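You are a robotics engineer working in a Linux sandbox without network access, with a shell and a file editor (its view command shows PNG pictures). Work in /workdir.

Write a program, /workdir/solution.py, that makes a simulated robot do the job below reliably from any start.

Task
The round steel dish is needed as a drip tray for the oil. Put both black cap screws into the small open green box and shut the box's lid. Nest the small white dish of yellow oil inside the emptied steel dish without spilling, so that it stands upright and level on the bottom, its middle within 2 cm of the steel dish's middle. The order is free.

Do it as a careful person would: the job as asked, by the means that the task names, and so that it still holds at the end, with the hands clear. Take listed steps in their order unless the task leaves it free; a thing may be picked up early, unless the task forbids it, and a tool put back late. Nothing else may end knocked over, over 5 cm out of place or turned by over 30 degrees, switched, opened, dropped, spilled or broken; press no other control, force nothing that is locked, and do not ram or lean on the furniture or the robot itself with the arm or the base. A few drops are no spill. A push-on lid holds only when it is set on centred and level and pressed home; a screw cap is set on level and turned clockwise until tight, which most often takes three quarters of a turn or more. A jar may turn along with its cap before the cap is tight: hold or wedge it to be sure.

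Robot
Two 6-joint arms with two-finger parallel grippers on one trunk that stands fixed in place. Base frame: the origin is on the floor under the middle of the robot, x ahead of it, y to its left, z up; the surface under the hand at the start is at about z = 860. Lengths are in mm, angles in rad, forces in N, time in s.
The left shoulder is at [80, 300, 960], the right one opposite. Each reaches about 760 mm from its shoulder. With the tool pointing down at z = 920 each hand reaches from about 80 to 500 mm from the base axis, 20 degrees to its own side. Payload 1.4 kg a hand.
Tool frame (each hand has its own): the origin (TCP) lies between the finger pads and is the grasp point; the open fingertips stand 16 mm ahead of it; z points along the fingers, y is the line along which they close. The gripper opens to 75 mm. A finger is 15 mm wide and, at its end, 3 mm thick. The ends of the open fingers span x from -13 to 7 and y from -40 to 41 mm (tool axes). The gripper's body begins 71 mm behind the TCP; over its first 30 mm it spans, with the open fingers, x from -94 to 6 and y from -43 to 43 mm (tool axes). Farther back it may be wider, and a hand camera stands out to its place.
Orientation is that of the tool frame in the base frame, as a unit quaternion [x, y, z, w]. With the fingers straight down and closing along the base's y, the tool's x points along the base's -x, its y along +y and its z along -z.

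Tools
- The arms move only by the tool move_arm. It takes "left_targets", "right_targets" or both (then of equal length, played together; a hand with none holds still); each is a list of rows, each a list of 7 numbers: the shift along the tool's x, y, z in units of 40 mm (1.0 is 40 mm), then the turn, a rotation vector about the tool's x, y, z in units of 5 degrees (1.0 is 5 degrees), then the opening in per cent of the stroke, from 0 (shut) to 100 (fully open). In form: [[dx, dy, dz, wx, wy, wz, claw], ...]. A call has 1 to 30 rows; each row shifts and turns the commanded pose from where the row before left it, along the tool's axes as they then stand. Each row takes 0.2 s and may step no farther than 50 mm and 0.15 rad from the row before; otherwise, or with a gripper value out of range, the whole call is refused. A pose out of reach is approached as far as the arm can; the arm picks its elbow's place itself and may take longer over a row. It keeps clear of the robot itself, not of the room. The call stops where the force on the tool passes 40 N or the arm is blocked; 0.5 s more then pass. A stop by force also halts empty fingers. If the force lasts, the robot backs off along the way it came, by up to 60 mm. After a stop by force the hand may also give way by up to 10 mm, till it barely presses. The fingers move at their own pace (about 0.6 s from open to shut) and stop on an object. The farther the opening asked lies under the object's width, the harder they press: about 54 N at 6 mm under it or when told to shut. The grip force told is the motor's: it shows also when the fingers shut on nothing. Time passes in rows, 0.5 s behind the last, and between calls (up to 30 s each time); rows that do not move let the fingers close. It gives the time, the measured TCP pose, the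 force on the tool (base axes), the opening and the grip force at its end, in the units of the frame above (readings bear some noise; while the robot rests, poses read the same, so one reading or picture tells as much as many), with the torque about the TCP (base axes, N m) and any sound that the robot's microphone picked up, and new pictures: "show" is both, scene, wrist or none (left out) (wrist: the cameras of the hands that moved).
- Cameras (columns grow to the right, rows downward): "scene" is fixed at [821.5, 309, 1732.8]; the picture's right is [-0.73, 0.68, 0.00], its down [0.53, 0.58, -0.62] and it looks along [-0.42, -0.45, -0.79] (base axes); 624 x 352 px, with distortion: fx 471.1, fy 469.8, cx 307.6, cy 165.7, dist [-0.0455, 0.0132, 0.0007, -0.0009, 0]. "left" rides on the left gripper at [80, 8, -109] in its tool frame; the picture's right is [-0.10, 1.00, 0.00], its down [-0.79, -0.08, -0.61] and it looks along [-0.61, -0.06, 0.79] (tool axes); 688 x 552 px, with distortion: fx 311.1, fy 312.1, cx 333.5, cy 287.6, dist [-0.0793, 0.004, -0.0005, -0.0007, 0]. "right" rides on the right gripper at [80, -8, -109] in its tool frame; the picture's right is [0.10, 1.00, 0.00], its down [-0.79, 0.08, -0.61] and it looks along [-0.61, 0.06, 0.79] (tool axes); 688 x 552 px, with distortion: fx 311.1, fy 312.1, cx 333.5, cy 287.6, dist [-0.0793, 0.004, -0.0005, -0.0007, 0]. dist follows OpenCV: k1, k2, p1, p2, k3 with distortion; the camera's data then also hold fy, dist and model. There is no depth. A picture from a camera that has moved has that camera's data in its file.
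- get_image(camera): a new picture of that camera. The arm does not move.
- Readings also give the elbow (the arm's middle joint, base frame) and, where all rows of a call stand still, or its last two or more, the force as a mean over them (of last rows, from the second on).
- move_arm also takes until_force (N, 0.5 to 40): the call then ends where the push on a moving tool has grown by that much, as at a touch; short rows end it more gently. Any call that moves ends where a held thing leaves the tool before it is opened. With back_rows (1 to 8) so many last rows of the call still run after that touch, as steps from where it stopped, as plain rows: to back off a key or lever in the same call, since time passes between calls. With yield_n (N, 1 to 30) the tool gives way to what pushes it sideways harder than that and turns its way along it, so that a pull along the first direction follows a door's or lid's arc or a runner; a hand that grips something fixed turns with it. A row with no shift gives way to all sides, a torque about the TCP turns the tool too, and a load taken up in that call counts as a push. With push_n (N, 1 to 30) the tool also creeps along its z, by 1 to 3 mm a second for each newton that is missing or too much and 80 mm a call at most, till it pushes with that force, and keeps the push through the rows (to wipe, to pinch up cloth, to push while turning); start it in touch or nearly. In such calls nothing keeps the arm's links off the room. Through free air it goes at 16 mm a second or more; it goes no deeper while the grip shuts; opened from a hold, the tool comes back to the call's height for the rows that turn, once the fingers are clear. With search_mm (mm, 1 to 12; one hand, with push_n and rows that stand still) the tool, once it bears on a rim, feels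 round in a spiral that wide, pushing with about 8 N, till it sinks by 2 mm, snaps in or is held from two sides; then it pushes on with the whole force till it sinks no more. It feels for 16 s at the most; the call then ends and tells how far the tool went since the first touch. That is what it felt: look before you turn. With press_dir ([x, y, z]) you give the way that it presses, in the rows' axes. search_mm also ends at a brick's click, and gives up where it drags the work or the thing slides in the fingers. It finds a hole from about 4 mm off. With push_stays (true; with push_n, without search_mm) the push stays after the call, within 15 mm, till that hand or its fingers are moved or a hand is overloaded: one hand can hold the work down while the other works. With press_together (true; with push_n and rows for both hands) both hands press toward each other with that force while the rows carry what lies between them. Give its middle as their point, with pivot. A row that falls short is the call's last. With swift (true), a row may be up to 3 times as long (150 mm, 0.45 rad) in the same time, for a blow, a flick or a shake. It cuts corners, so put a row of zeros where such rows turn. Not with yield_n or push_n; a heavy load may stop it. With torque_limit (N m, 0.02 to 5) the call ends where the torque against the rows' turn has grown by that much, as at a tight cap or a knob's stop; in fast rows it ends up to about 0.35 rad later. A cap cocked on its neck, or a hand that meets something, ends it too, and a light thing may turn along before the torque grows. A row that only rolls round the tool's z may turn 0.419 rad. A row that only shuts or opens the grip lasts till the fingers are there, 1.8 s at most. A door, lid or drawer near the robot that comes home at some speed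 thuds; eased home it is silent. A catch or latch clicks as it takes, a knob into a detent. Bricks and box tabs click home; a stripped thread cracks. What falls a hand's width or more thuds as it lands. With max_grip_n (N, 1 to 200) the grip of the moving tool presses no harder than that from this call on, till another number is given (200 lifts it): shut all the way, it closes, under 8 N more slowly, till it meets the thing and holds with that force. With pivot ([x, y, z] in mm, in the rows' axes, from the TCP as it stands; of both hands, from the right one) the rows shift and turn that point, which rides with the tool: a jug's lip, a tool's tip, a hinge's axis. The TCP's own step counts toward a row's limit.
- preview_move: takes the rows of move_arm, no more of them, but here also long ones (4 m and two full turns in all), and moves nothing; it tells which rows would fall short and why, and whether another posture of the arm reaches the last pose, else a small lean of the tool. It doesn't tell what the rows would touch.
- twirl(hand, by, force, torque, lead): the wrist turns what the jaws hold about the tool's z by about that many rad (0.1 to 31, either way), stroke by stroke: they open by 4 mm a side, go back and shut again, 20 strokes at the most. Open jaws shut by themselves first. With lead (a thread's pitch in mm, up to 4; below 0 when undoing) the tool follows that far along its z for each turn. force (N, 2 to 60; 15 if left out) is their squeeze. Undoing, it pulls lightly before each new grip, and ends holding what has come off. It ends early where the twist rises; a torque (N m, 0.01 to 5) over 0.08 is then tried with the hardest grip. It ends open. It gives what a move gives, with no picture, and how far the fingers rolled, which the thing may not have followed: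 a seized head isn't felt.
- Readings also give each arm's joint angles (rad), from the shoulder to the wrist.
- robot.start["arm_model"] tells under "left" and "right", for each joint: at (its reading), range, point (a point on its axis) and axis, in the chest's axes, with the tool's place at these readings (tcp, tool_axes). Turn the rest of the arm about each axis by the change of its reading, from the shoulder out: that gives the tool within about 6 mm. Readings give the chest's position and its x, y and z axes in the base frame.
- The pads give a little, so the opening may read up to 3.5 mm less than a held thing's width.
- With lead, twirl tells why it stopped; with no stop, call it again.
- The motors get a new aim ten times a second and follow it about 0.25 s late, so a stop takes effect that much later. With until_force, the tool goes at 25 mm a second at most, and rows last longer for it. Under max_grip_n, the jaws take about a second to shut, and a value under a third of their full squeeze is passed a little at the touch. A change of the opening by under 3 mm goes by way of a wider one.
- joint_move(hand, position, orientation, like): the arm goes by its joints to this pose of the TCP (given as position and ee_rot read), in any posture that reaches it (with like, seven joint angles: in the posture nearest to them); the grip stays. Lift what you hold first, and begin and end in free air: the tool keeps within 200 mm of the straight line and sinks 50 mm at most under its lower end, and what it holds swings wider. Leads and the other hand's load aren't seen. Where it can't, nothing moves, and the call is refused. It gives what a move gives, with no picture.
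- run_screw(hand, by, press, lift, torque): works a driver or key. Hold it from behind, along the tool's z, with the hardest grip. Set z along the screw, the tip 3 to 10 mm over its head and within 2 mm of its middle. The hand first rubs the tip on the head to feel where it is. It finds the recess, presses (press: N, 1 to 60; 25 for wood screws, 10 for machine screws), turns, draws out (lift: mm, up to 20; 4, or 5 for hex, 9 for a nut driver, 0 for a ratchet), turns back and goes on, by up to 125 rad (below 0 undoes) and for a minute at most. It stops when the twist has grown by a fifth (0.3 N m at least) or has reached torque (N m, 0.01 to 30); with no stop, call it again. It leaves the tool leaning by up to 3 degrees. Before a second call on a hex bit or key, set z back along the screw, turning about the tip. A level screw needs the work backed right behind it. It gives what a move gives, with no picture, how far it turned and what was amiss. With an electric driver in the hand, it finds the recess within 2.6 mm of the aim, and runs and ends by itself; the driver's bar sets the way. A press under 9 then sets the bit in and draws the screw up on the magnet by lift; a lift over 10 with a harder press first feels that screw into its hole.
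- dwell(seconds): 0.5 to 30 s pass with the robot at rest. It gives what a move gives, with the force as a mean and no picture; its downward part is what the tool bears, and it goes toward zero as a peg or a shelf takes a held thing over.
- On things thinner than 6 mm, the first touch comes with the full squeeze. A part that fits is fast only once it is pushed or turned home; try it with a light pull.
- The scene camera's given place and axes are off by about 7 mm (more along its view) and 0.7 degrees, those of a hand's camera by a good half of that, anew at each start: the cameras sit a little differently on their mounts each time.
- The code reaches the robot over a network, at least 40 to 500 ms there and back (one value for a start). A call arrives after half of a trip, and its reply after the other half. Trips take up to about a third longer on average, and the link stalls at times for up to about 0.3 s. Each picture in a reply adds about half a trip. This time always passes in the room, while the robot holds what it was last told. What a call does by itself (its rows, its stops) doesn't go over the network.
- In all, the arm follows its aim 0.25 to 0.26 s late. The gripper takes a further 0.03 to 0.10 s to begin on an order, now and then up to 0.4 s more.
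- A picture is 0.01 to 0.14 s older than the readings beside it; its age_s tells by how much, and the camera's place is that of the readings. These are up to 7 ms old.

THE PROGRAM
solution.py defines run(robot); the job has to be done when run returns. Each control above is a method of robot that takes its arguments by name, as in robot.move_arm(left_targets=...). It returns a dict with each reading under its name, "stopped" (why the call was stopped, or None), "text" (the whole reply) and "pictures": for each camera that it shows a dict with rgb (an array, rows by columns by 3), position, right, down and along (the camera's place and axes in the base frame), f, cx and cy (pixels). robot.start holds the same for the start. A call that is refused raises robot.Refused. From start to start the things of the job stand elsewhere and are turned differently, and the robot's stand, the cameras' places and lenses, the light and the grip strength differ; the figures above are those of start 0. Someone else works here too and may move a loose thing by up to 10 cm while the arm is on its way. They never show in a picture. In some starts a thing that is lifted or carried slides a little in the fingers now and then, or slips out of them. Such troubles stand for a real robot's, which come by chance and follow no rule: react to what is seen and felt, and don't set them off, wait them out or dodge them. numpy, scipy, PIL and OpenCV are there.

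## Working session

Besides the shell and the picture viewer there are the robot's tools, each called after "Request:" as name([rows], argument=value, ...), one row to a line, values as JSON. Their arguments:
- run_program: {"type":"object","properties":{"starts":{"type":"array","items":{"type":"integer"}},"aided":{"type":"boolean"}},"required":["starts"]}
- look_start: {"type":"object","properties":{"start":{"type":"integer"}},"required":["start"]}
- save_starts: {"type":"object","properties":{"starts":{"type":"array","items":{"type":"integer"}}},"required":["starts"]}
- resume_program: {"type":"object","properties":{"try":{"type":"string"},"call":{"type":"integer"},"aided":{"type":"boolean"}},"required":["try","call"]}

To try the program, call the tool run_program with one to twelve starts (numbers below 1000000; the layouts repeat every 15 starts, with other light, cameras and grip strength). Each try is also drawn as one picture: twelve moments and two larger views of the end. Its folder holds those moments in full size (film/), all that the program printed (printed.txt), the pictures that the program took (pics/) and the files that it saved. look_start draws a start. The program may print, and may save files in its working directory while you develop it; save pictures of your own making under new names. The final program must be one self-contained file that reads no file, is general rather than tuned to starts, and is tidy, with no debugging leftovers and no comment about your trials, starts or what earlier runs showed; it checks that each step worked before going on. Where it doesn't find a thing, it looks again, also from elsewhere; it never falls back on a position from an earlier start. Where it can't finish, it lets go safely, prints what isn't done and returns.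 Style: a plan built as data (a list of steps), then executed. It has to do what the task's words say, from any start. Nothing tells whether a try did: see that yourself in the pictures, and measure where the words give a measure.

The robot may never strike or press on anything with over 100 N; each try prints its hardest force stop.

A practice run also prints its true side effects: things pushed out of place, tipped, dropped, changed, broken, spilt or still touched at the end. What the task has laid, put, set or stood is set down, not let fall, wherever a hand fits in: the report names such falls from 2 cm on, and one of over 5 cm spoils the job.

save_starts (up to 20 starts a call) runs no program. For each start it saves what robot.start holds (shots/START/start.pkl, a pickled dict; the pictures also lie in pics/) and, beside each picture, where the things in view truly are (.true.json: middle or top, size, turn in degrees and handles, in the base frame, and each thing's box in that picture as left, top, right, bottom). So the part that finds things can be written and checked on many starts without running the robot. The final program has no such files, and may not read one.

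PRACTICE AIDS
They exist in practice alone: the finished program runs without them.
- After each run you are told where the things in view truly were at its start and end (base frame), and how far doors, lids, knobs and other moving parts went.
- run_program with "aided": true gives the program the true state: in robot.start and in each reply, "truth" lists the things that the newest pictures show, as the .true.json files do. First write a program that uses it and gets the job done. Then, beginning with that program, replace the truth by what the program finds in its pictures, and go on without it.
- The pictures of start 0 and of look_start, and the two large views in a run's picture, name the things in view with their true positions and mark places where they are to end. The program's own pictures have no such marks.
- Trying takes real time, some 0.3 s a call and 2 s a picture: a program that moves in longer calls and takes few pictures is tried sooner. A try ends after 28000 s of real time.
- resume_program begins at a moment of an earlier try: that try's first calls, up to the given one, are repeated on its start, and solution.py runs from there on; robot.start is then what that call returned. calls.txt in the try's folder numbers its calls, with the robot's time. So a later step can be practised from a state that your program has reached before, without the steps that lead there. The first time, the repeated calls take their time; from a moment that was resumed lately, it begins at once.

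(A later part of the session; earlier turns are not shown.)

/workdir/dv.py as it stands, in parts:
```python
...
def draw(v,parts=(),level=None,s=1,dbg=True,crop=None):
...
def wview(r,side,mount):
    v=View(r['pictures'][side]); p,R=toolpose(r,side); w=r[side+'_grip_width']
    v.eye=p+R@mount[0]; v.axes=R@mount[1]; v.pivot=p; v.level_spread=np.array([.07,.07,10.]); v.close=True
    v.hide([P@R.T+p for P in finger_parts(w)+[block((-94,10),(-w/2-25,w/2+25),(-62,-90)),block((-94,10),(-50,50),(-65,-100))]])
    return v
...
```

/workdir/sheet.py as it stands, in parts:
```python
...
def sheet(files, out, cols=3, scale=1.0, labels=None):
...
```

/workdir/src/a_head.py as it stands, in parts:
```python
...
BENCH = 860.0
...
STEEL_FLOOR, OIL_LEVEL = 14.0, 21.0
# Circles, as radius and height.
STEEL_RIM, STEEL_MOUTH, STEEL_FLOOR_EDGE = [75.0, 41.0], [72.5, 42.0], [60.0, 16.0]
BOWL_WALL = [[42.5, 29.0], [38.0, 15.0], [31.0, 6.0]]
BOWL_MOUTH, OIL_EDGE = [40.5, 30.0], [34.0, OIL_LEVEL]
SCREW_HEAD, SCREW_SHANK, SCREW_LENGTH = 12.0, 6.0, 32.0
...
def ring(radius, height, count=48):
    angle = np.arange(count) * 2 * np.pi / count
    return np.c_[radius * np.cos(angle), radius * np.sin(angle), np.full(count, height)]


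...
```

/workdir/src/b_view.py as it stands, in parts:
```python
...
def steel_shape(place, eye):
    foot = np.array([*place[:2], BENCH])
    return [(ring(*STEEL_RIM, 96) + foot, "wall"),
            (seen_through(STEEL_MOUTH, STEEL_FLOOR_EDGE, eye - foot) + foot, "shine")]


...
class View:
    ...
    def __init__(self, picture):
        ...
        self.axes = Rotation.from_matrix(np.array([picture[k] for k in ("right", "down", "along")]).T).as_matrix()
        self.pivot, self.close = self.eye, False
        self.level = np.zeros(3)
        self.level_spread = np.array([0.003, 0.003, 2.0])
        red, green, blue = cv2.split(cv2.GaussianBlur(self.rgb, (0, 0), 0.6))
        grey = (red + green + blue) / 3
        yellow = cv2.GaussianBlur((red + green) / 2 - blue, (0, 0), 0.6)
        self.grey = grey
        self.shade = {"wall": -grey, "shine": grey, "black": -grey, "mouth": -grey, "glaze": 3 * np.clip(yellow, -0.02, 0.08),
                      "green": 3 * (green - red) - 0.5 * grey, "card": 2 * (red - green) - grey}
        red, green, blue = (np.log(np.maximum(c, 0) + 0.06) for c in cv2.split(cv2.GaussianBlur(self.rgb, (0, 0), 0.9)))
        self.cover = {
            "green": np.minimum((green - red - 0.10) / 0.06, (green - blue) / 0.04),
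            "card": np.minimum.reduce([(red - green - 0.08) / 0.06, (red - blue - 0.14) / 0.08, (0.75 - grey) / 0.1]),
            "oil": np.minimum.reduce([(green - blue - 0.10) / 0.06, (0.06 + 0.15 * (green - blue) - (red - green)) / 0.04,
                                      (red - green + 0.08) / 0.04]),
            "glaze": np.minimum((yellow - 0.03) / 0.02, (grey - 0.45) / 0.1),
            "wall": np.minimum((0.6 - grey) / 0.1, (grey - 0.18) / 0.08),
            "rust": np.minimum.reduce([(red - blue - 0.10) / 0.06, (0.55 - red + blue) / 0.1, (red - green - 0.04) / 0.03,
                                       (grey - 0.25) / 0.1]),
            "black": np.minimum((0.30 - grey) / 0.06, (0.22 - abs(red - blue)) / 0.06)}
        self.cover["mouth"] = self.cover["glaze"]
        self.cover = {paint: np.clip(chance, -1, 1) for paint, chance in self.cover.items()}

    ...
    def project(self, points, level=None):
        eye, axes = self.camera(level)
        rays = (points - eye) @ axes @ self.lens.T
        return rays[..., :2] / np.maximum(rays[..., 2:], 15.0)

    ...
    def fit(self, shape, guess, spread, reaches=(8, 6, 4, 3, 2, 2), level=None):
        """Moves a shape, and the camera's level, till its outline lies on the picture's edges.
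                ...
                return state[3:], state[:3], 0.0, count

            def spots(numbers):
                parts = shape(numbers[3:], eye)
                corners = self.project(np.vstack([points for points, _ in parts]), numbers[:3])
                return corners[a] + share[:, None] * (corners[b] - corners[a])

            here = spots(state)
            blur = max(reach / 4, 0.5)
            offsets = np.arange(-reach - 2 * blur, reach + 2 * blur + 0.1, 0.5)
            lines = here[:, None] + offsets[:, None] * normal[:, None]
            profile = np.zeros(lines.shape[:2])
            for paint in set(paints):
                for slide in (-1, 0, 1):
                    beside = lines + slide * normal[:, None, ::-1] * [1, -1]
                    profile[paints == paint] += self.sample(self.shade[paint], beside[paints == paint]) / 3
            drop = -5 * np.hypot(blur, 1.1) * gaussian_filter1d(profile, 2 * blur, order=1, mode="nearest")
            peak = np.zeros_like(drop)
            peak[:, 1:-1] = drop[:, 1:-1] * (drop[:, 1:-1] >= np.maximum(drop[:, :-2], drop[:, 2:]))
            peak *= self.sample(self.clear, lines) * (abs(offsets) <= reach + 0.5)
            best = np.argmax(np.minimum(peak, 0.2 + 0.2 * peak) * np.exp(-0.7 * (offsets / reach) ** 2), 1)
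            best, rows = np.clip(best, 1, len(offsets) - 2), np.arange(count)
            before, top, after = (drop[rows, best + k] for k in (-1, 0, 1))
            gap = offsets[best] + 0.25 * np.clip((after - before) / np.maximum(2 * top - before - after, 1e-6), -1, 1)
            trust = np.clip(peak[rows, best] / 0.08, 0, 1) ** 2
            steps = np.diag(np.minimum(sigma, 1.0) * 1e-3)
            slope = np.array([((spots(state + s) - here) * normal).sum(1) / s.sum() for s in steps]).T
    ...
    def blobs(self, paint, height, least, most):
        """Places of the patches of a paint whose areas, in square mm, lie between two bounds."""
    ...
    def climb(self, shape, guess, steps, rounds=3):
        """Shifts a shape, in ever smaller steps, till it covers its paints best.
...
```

View /workdir/pics/b.png

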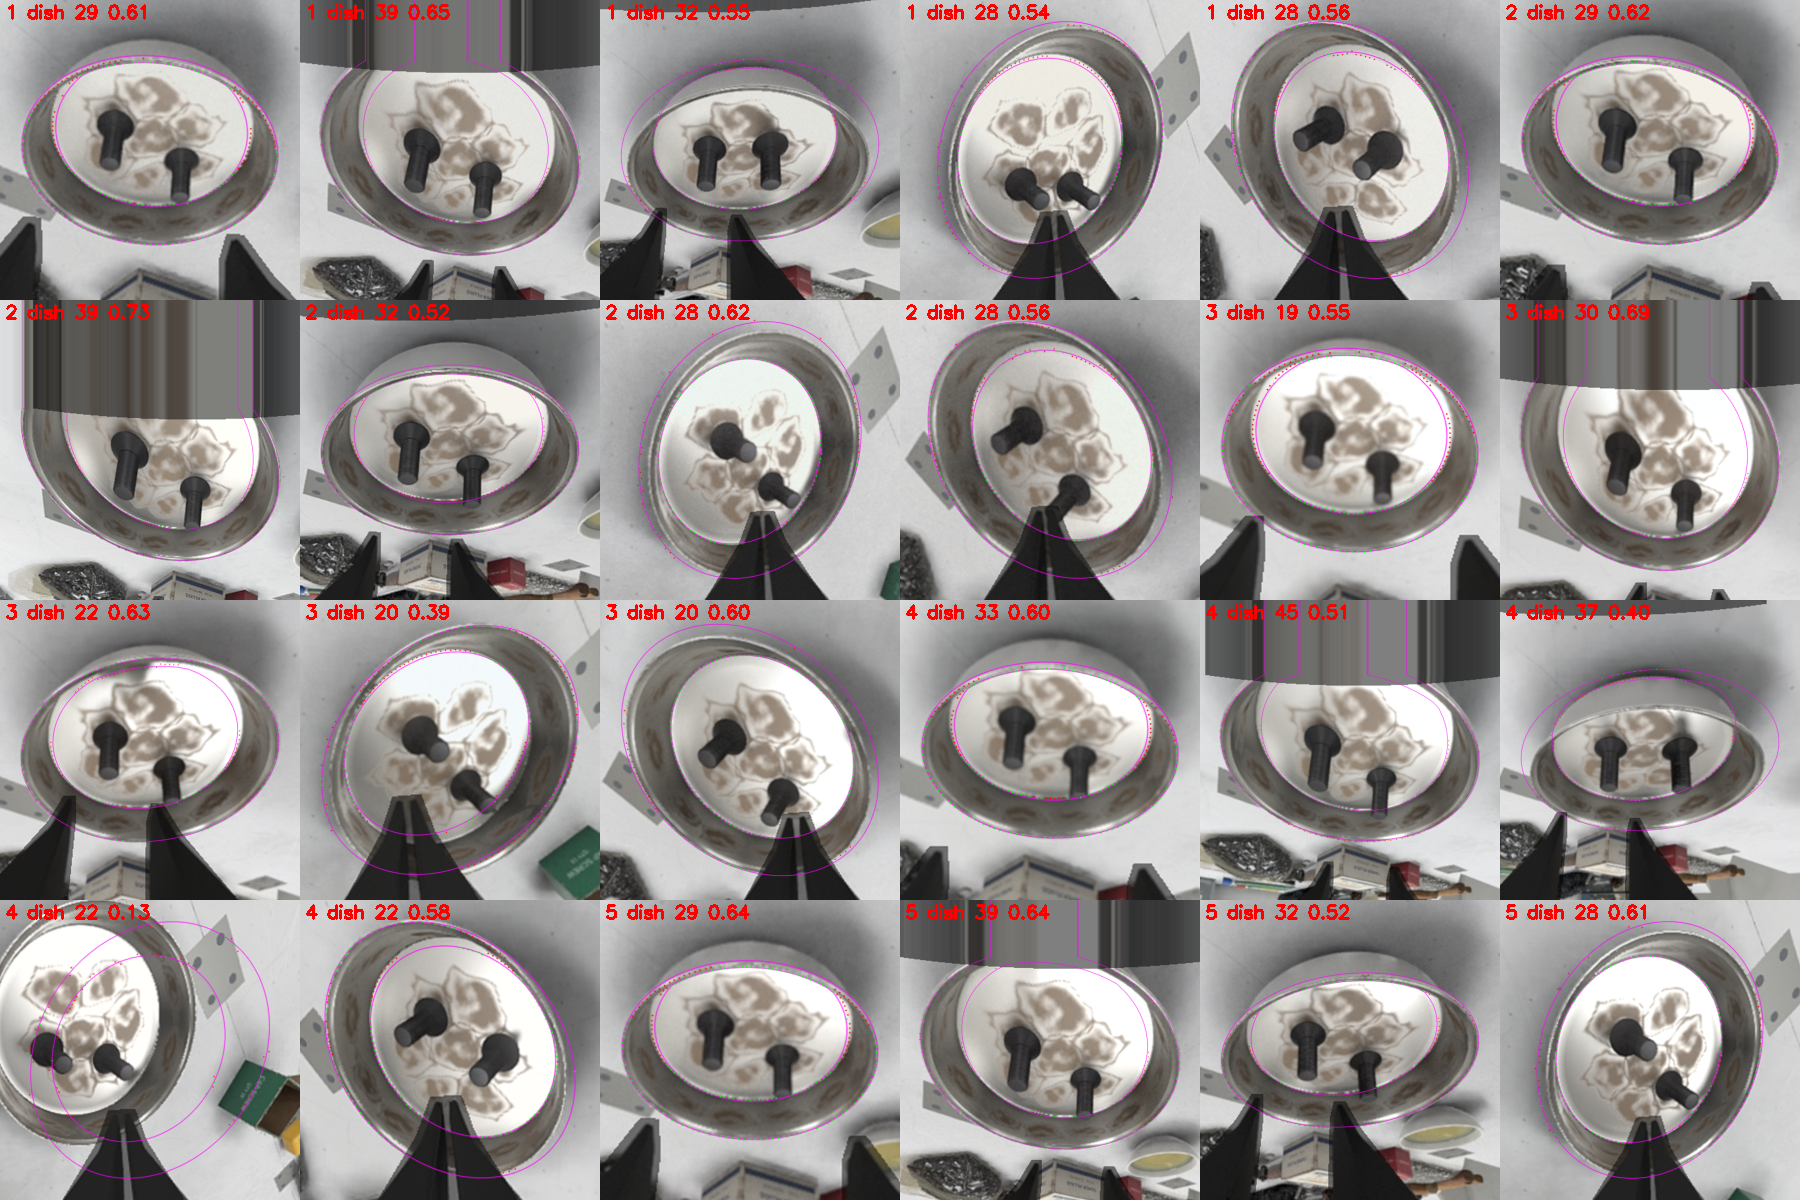

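View /workdir/pics/a.png

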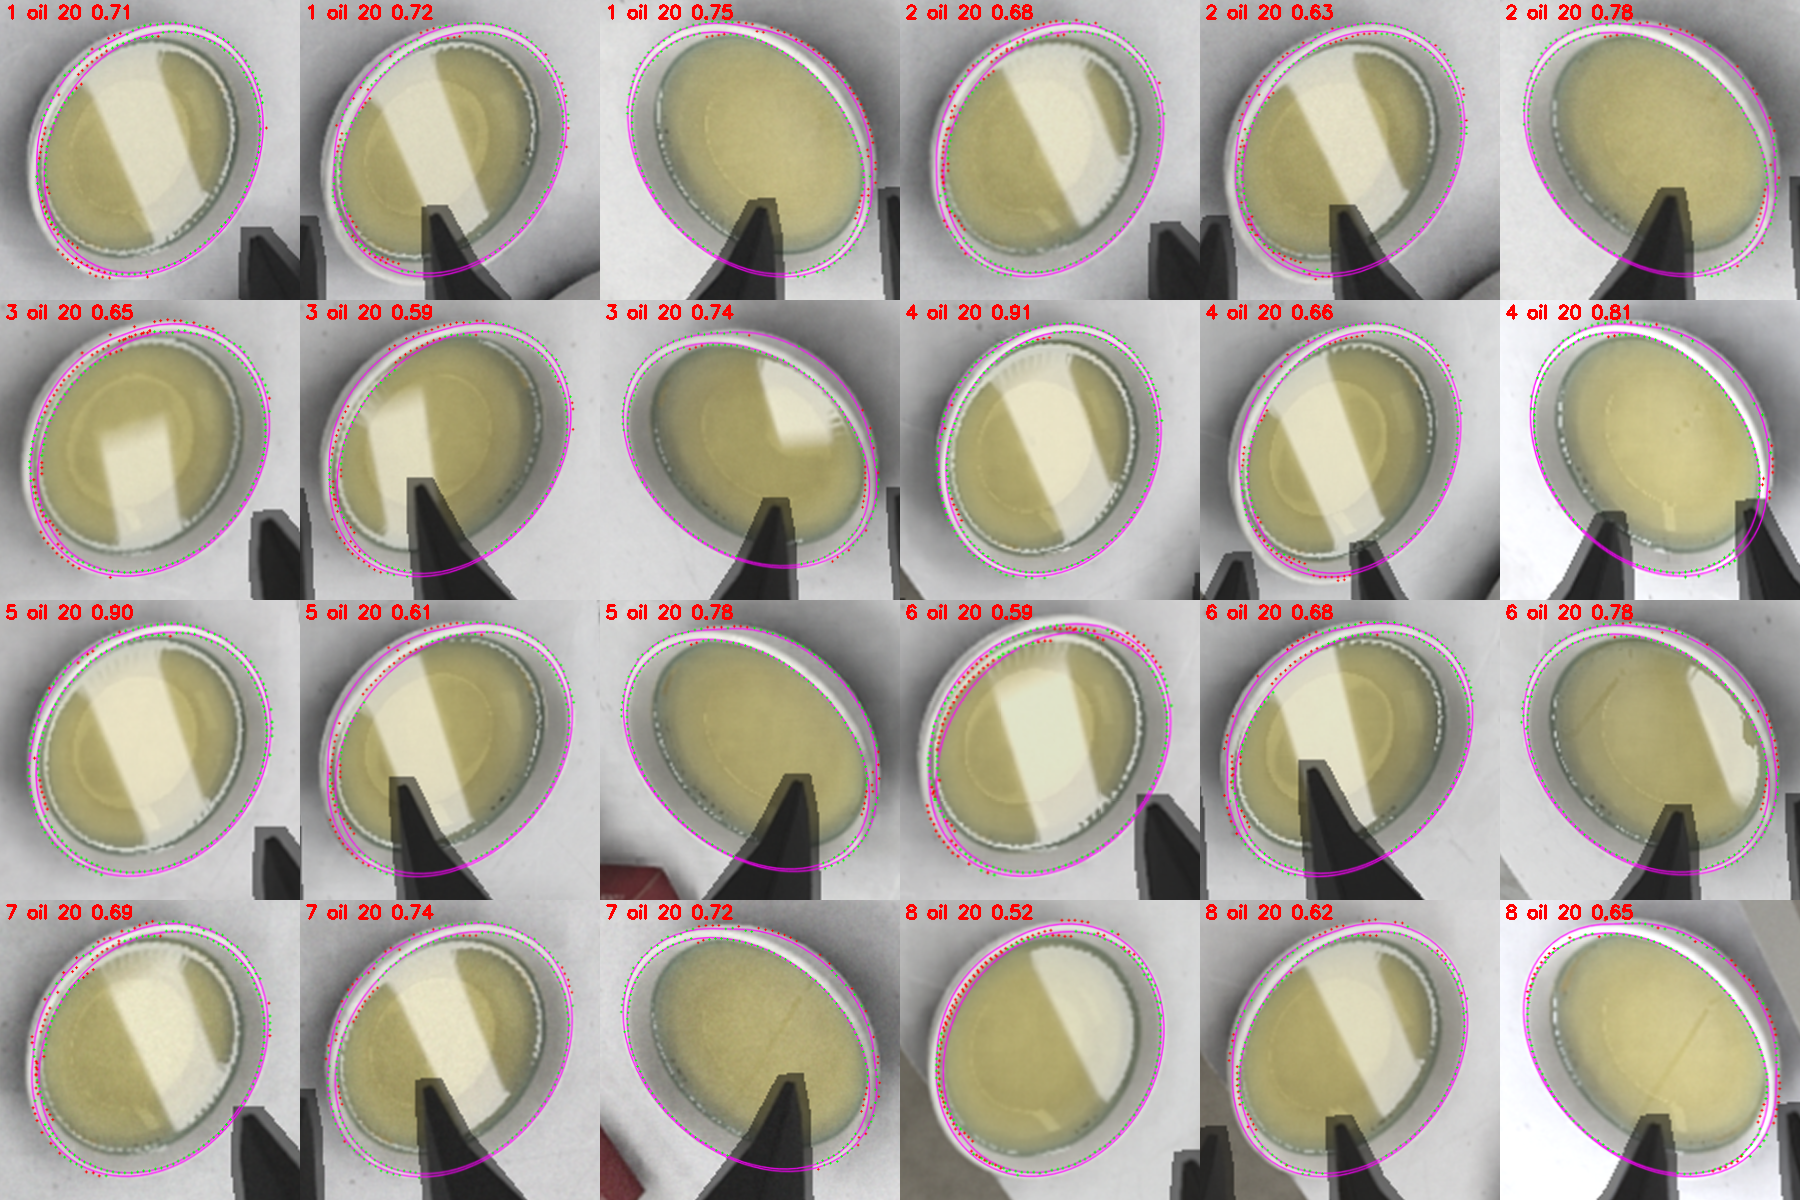

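```bash
cd /workdir; cat > t9.py <<'E'
from dv import *
import dv,sys
D=pickle.load(open('fits.pkl','rb'))
def sh(x,eye):
    foot=np.array([*x[:2],BENCH])
    return [(ring(*STEEL_RIM,96)+foot,'wall'),(ring(x[2],x[3],96)+foot,'shine')]
R=[]
for st,tag,side,r,M,x0,l0,T in D:
    if tag.startswith('dish'):
        v=wview(r,side,M); best=None
        x1,l1,m,n=v.fit(lambda x,e:sh([*x,60,15],e)[:1],x0,[30,30],(3,2,2),level=l0)
        for rr in (58,61,64):
            x,l,m,n=v.fit(sh,[*x1,rr,16],[1,1,3,3],(6,4,3,2,2),level=l1)
            if best is None or m>best[0]: best=(m,x,l)
        if side=='left' and best[0]>.75: R.append(best[1][2:]); print(st,tag,round(best[0],2),best[1][2:],np.degrees(best[2][:2]),best[2][2].round(1))
print(np.median(R,0))
def sh(x,eye):
    foot=np.array([*x[:2],BENCH])
    return [(np.vstack([ring(42.5,29,72),ring(x[2],18,72),ring(31,6,72)])+foot,'glaze')]
ims=[]
for st,tag,side,r,M,x0,l0,T in D:
    if tag.startswith('oil'):
        v=wview(r,side,M)
        x,l,m,n=v.fit(sh,[*x0,39],[30,30,1],(12,8,6,4,3,2,2),level=l0)
        print(st,tag,round(m,2),x[2].round(1),np.degrees(l[:2]),l[2].round(1),v.debug[4]*[57,57,1,1,1,1])
        rr,aa=np.meshgrid(np.arange(25,50,.25),np.radians(np.arange(0,360,1.)),indexing='ij')
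        u=v.project(np.stack([x[0]+rr*np.cos(aa),x[1]+rr*np.sin(aa),0*rr+BENCH+29.5],-1),l)
        im=cv2.remap(draw(v,dbg=False),u.astype(np.float32),None,cv2.INTER_LINEAR); im[60,::6]=(0,0,255); im[70,::6]=(255,0,0)
        ims.append(im)
sheet(ims,'pics/a.png',3,1.4)
E
python t9.py
```

```text
1 dish 28 1.0 [63.92 11.42] [-0.86 -0.21] 2.1
1 dish 28 0.93 [63.52 12.32] [-1.55 -0.79] 3.3
2 dish 28 1.0 [63.99 11.49] [ 0.52 -0.51] 1.6
2 dish 28 0.9 [63.52 12.6 ] [ 1.44 -1.31] -0.7
3 dish 20 0.98 [63.9  11.96] [4.87 0.81] -8.0
3 dish 20 1.0 [63.75 12.12] [4.47 1.58] -9.8
4 dish 22 0.89 [63.46 12.31] [-3.21 -4.33] 11.8
5 dish 28 1.0 [63.95 11.39] [0.35 0.29] 0.1
5 dish 28 0.92 [63.64 12.15] [ 1.31 -0.04] -2.5
6 dish 26 0.8 [63.88 16.98] [3.   0.88] -7.2
7 dish 26 0.99 [63.84 11.88] [3.01 1.01] -6.5
7 dish 26 0.78 [63.75 17.61] [ 2.81 -0.66] -6.7
8 dish 28 1.0 [63.72 12.  ] [ 0.02 -1.2 ] 4.8
8 dish 28 0.92 [63.68 12.1 ] [ 0.07 -2.53] 2.9
9 dish 34 1.0 [63.93 11.7 ] [3.51 1.43] -8.8
9 dish 34 0.76 [65.11 15.75] [3.25 1.68] -3.5
12 dish 27 1.0 [63.98 11.55] [3.62 2.74] -8.6
[63.84 12.1 ]
1 oil 20 0.73 38.8 [-0.27 -2.64] 4.0 [1.47 1.16 2.98 1.48 1.65 0.79]
1 oil 20 0.65 39.0 [ 0.54 -1.66] 6.1 [1.43 1.46 3.41 1.09 0.95 0.55]
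1 oil 20 0.8 38.8 [-0.6  -2.81] 3.7 [1.21 1.1  1.95 1.15 1.14 0.69]
2 oil 20 0.77 38.7 [-2.77 -3.05] -0.8 [1.36 1.28 2.42 1.86 1.77 0.63]
2 oil 20 0.74 38.9 [-2.85 -2.56] -0.0 [1.33 1.23 2.31 1.28 1.5  0.82]
2 oil 20 0.75 39.1 [ 1.1  -3.44] 0.1 [1.09 1.2  2.16 1.26 0.96 0.71]
3 oil 20 0.77 38.7 [-0.78  1.23] -3.9 [1.31 1.28 2.42 1.74 1.58 0.57]
3 oil 20 0.75 39.0 [-0.47  1.06] -4.6 [1.16 1.16 1.97 1.   1.34 0.79]
3 oil 20 0.79 39.1 [4.73 1.06] -7.6 [1.06 1.03 1.81 1.15 1.28 0.83]
4 oil 20 0.76 38.5 [-6.03 -6.39] 10.5 [1.25 1.34 2.64 2.27 1.7  0.6 ]
4 oil 20 0.79 38.5 [-6.18 -6.38] 9.9 [1.12 1.   2.1  1.   1.15 0.57]
4 oil 20 0.89 39.1 [-1.28 -7.9 ] 14.6 [1.09 1.22 2.29 1.56 1.34 0.68]
5 oil 20 0.75 38.9 [ 0.16 -1.03] 1.8 [1.55 1.24 2.74 1.93 1.8  0.75]
5 oil 20 0.77 38.8 [-2.85 -0.38] -0.7 [1.18 1.14 2.14 0.88 1.31 0.75]
5 oil 20 0.8 39.4 [ 3.08 -2.34] -1.9 [0.94 1.05 2.09 1.16 0.86 0.66]
6 oil 20 0.61 38.7 [-1.26 -5.26] 14.8 [1.95 1.47 4.29 2.64 2.6  0.74]
6 oil 20 0.82 39.0 [-1.35  0.46] -8.0 [1.18 1.1  2.18 0.94 1.35 0.77]
6 oil 20 0.78 39.1 [2.52 1.07] -8.2 [1.06 1.19 2.01 1.34 1.01 0.79]
7 oil 20 0.77 38.9 [-2.22  1.  ] -4.3 [1.4  1.33 2.73 1.84 1.6  0.61]
7 oil 20 0.79 38.7 [-1.72  0.6 ] -5.7 [1.21 1.15 2.05 1.01 1.04 0.63]
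7 oil 20 0.81 39.1 [ 2.64 -0.13] -6.3 [1.08 1.06 1.93 0.96 0.87 0.68]
8 oil 20 0.73 39.3 [-2.17 -1.87] 9.0 [1.67 1.39 3.46 2.19 2.03 0.59]
8 oil 20 0.73 38.8 [-1.51 -1.93] 7.1 [1.45 1.2  2.91 1.2  1.12 0.61]
8 oil 20 0.82 39.1 [ 1.27 -5.35] 8.2 [0.97 1.04 1.85 1.24 1.11 0.66]
9 oil 22 0.76 38.9 [-0.42  2.53] -4.3 [1.39 1.32 2.43 1.93 1.62 0.57]
9 oil 20 0.67 39.1 [-2.51 -3.05] 11.5 [1.41 1.92 3.93 1.78 1.62 0.77]
9 oil 20 0.78 39.3 [ 3.49 -1.07] -9.4 [1.   1.14 2.44 1.24 0.89 0.7 ]
12 oil 21 0.77 38.9 [0.69 1.  ] -8.3 [1.28 1.14 2.04 1.5  1.55 0.59]
12 oil 20 0.8 39.1 [0.07 1.4 ] -8.6 [0.93 1.03 1.68 0.77 1.04 0.77]
12 oil 20 0.8 39.6 [2.16 0.61] -9.5 [0.84 1.08 2.3  0.88 0.9  0.54]
```

View /workdir/pics/a.png

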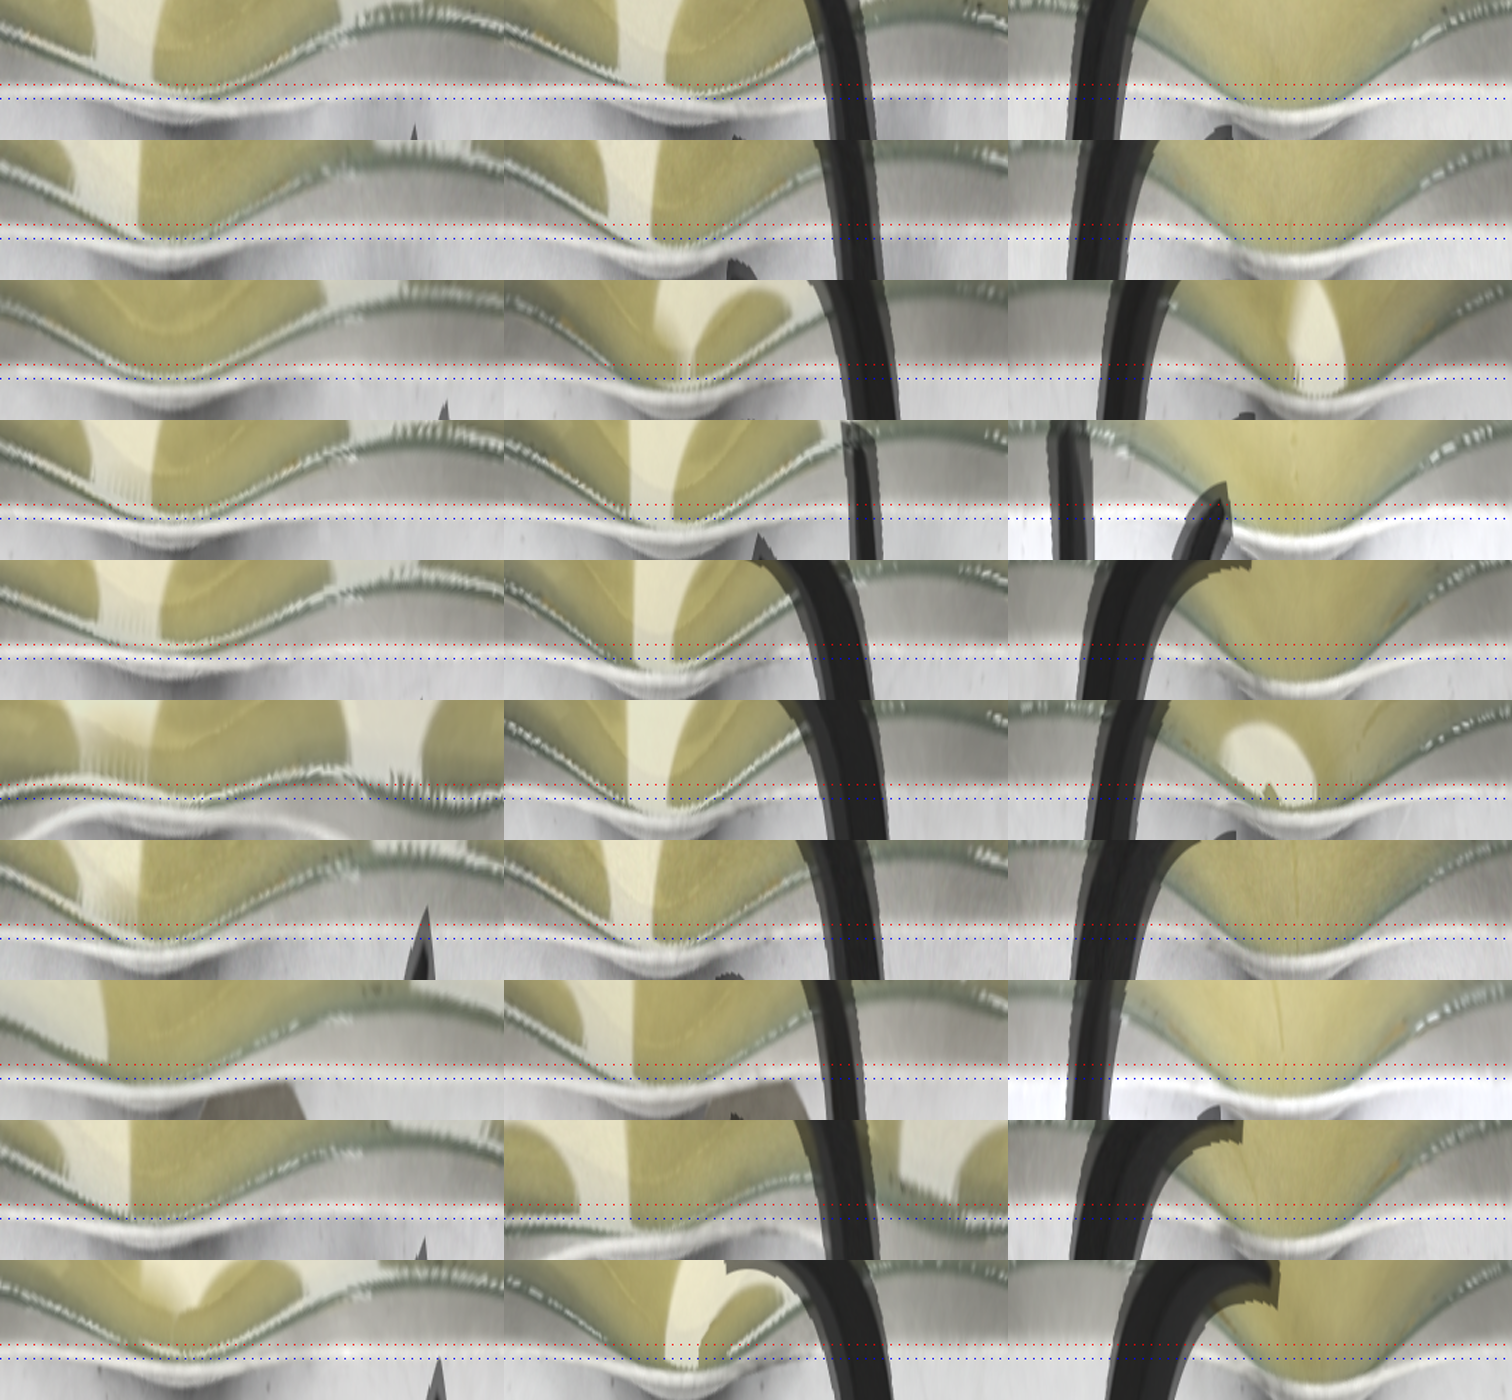

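```bash
cd /workdir; python - <<'E'
s=open('src/a_head.py').read()
s=s.replace("[72.5, 42.0], [60.0, 16.0]","[72.5, 42.0], [63.9, 11.6]")
s=s.replace("BOWL_MOUTH, OIL_EDGE = [40.5, 30.0], [34.0, OIL_LEVEL]","BOWL_RIM, OIL_EDGE = [41.3, 29.5], [38.0, OIL_LEVEL]")
open('src/a_head.py','w').write(s)
s=open('src/b_view.py').read()
s=s.replace('''    foot = np.array([*place[:2], BENCH])
    return [(np.vstack([ring(*circle, 72) for circle in BOWL_WALL]) + foot, "glaze"),
            (ring(*BOWL_MOUTH, 72) + foot, "mouth")]
''','''    return [(np.vstack([ring(*circle, 72) for circle in BOWL_WALL]) + [*place[:2], BENCH], "glaze")]


def rim_shape(place, eye):
    return [(ring(*BOWL_RIM, 72) + [*place[:2], BENCH], "rim")]
''')
s=s.replace('"mouth": -grey, ','"rim": red + 2 * np.clip(yellow, -0.02, 0.05), ').replace('''        self.cover["mouth"] = self.cover["glaze"]\n''','')
s=s.replace('''            peak = np.zeros_like(drop)
''','''            drop[paints == "rim"] = -24 * gaussian_filter1d(profile[paints == "rim"], 2.4, order=2, mode="nearest")
            peak = np.zeros_like(drop)
''').replace("blur = max(reach / 4, 0.5)\n            offsets = np.arange(-reach - 2 * blur, reach + 2 * blur + 0.1, 0.5)","blur = max(reach / 4, 0.5)\n            offsets = np.arange(-1.5 * reach - 3, 1.5 * reach + 3.1, 0.5)")
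open('src/b_view.py','w').write(s)
E
cat > t9.py <<'E'
from dv import *
import dv,sys
D=pickle.load(open('fits.pkl','rb'))
ims=[]
for st,tag,side,r,M,x0,l0,T in D:
    if tag.startswith('oil'):
        v=wview(r,side,M)
        x=v.climb(bowl_shape,v.blobs("oil", OIL_LEVEL, 150, 9000)[0],[])[1]
        x1,l1,m1,n=v.fit(bowl_shape,x[3:],[30,30],(6,4,3,2,2),level=x[:3])
        x,l,m,n=v.fit(rim_shape,x1,[30,30],(6,5,4,3,2,2),level=l1)
        print(st,tag,round(m1,2),round(m,2),np.degrees(l1[:2]),l1[2].round(1),np.degrees(l[:2]),l[2].round(1),x-T['dish of linseed oil'][0]['centre'][:2])
        rr,aa=np.meshgrid(np.arange(25,50,.25),np.radians(np.arange(0,360,1.)),indexing='ij')
        u=v.project(np.stack([x[0]+rr*np.cos(aa),x[1]+rr*np.sin(aa),0*rr+BENCH+29.5],-1),l)
        im=cv2.remap(draw(v,dbg=False),u.astype(np.float32),None,cv2.INTER_LINEAR); im[60,::6]=(0,0,255); im[70,::6]=(255,0,0)
        ims.append(im)
sheet(ims,'pics/a.png',3,1.4)
E
python t9.py
```

```text
1 oil 20 0.67 0.74 [-4.56  1.48] 7.7 [-4.13  1.99] 4.7 [-0.05 -9.34]
1 oil 20 0.67 0.68 [-3.82  0.2 ] 6.4 [-3.47  1.6 ] 4.1 [ 0.84 -6.34]
1 oil 20 0.81 0.97 [-0.67 -3.38] 3.6 [-1.52  0.36] 6.2 [ 2.65 -0.59]
2 oil 20 0.75 1.0 [-3.35 -2.83] -0.6 [-0.08 -1.05] 1.3 [2.51 1.34]
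2 oil 20 0.72 0.99 [-3.14 -2.46] 0.4 [-0.14 -0.83] 1.3 [1.59 0.91]
2 oil 20 0.71 0.98 [ 1.26 -3.53] 0.6 [ 0.2  -0.11] 1.8 [6.57 1.26]
3 oil 20 0.78 1.0 [-0.97  0.88] -3.7 [2.37 3.23] -1.8 [-0.46 -6.69]
3 oil 20 0.74 0.99 [-0.71  0.5 ] -5.0 [3.02 3.31] -2.0 [ 0.   -6.15]
3 oil 20 0.41 0.51 [-0.05 -3.9 ] 2.7 [-0.31 -2.24] 4.8 [12.42  9.11]
4 oil 20 0.15 0.21 [-0.01  0.12] 0.2 [-0.02 -0.1 ] -0.2 [-153.54  147.18]
4 oil 20 0.0 0.0 [0. 0.] -2.7 [0. 0.] -2.7 [-139.75  146.62]
4 oil 20 0.82 1.0 [-0.65 -8.16] 14.8 [-2.98 -4.48] 15.6 [6.68 5.01]
5 oil 20 0.87 1.0 [-0.04  1.57] 1.9 [-0.26  1.47] 2.2 [-0.41 -3.78]
5 oil 20 0.71 0.96 [-3.05 -0.86] -0.5 [0.08 1.46] 1.0 [ 0.65 -3.65]
5 oil 20 0.53 0.93 [0.28 0.96] 2.2 [1.81 0.73] -0.8 [ 1.69 -0.29]
6 oil 20 0.76 1.0 [-1.41  0.77] -6.4 [2.13 2.19] -5.4 [  1.37 -10.43]
6 oil 20 0.74 0.92 [-1.53  0.32] -7.7 [2.42 2.45] -5.3 [  0.67 -10.7 ]
6 oil 20 0.77 0.65 [2.38 0.69] -8.1 [-1.91  3.05] -3.5 [ 8.31 -7.73]
7 oil 20 0.76 1.0 [-2.55  0.96] -4.3 [1.07 1.95] -3.8 [-0.15 -4.56]
7 oil 20 0.7 0.97 [-1.87  2.06] -2.7 [1.13 1.84] -4.4 [-0.4  -4.11]
7 oil 20 0.76 0.93 [ 2.63 -0.73] -6.9 [1.64 3.35] -4.1 [ 4.37 -0.81]
8 oil 20 0.72 1.0 [-2.06 -1.74] 9.1 [-0.02 -0.4 ] 7.1 [1.87 1.56]
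8 oil 20 0.67 1.0 [-2.3  -1.86] 7.1 [ 0.53 -0.92] 6.4 [2.39 0.69]
8 oil 20 0.78 1.0 [ 1.1  -6.11] 7.7 [ 0.63 -2.65] 4.5 [3.04 1.66]
9 oil 22 0.75 1.0 [-0.43  2.22] -4.2 [2.04 3.67] -4.0 [-2.16 -2.71]
9 oil 20 0.67 0.97 [-1.1   1.73] -6.4 [2.1  3.45] -4.3 [-1.43 -2.99]
9 oil 20 0.71 0.96 [ 3.24 -1.43] -9.3 [2.62 2.26] -7.4 [ 6.29 -0.27]
12 oil 21 0.77 0.73 [0.61 0.87] -8.1 [1.33 0.37] -8.3 [ 5.52 -1.92]
12 oil 20 0.75 0.67 [-0.31  1.3 ] -8.8 [2.95 0.76] -8.5 [ 2.88 -0.11]
12 oil 20 0.73 0.96 [2.5  0.02] -10.6 [-0.    3.24] -8.4 [6.86 3.97]
```

View /workdir/pics/a.png

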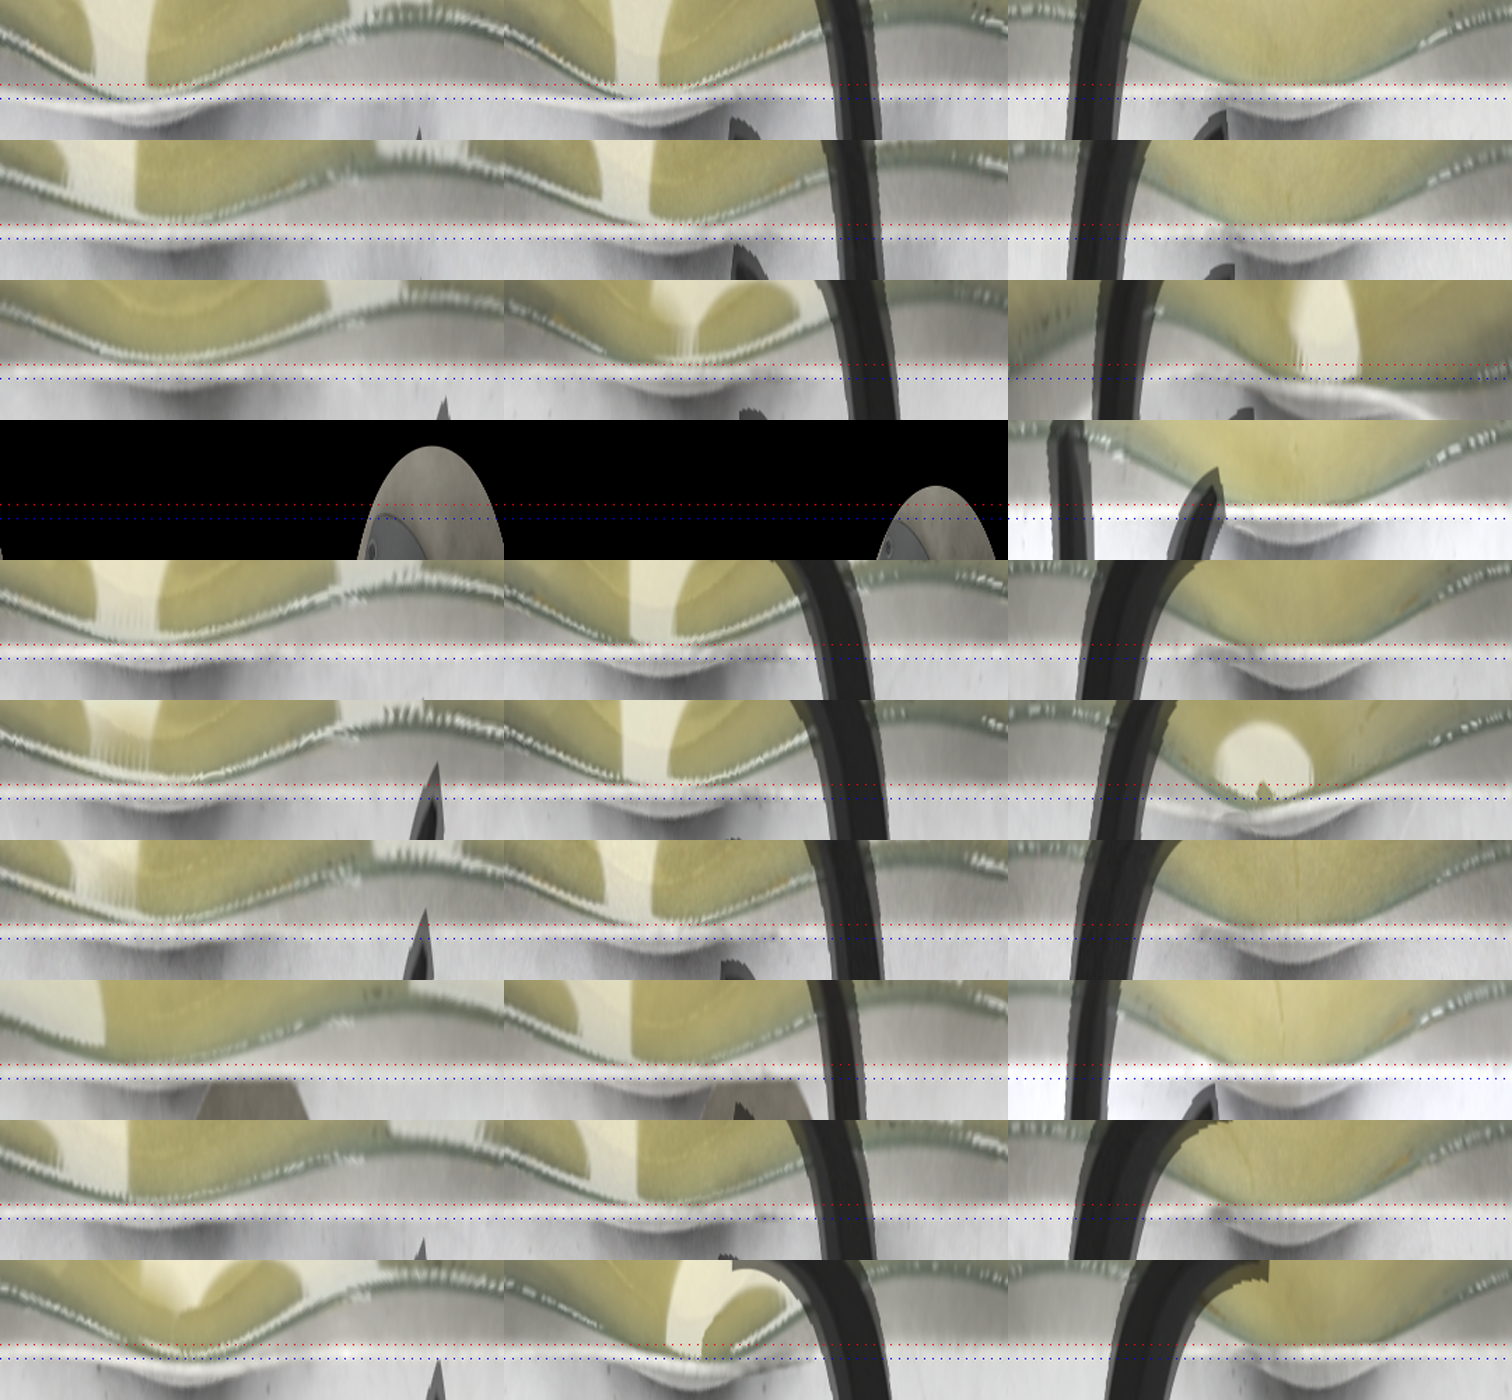

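```bash
cd /workdir; cat > t9.py <<'E'
from dv import *
import dv,sys
D=pickle.load(open('fits.pkl','rb'))
A=[];B=[]
for st,tag,side,r,M,x0,l0,T in D:
    if tag.startswith('oil'):
        v=wview(r,side,M)
        x1,l1,m1,n=v.fit(bowl_shape,x0,[30,30],(12,8,6,4,3,2,2),level=l0)
        x,l,m,n=v.fit(rim_shape,x1,[30,30],(6,5,4,3,2,2),level=l1)
        if m<.92: continue
        v.level=l; v.level_spread=np.ones(3)*1e-5; foot=np.array([*x,BENCH])
        a,_,m,n=v.fit(lambda q,e:[(np.vstack([ring(q[0],29,72),ring(q[1],15,72)])+foot,'glaze')],[42.5,39],[1,2],(4,3,2,2))
        v.shade['oil']=-v.rgb[...,2].copy()
        b,_,m2,n=v.fit(lambda q,e:[(ring(q[0],q[1],72)+foot,'oil')],[38,21],[2,2],(6,4,3,2,2))
        print(st,a,round(m,2),b,round(m2,2)); A.append([*a,*b])
print(np.median(A,0))
E
python t9.py
```

```text
1 [42.58 38.75] 0.91 [37.37 21.62] 0.99
1 [42.61 38.82] 0.81 [37.24 21.6 ] 0.9
1 [42.62 39.27] 0.87 [37.74 20.8 ] 0.71
2 [42.68 38.23] 0.82 [37.49 21.5 ] 0.98
2 [42.75 38.19] 0.78 [37.4 21.6] 0.89
2 [42.65 38.98] 0.73 [37.57 21.36] 0.72
3 [42.7  38.71] 0.76 [37.54 21.1 ] 0.98
3 [42.61 38.55] 0.67 [37.45 20.82] 0.83
4 [42.63 38.66] 0.9 [37.4  21.44] 1.0
4 [42.63 38.89] 0.8 [37.36 21.38] 0.84
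4 [42.33 38.85] 0.68 [37.49 21.37] 0.7
5 [42.61 38.76] 0.9 [37.48 21.32] 0.99
5 [42.62 39.04] 0.81 [37.45 20.94] 0.79
5 [42.56 38.91] 0.76 [37.35 21.49] 0.66
7 [42.59 38.74] 0.82 [37.5  21.43] 0.99
7 [42.58 38.93] 0.78 [37.46 21.45] 0.87
7 [42.54 39.38] 0.69 [37.67 21.07] 0.7
8 [41.86 38.73] 0.43 [37.45 21.14] 0.99
8 [42.41 38.41] 0.4 [37.61 20.83] 0.81
8 [40.94 39.03] 0.65 [37.59 21.11] 0.67
9 [42.68 38.7 ] 0.81 [37.47 21.03] 0.99
9 [42.64 38.72] 0.7 [37.4 21.7] 0.71
12 [42.6  38.94] 0.71 [37.49 21.4 ] 0.64
[42.61 38.76 37.47 21.37]
```

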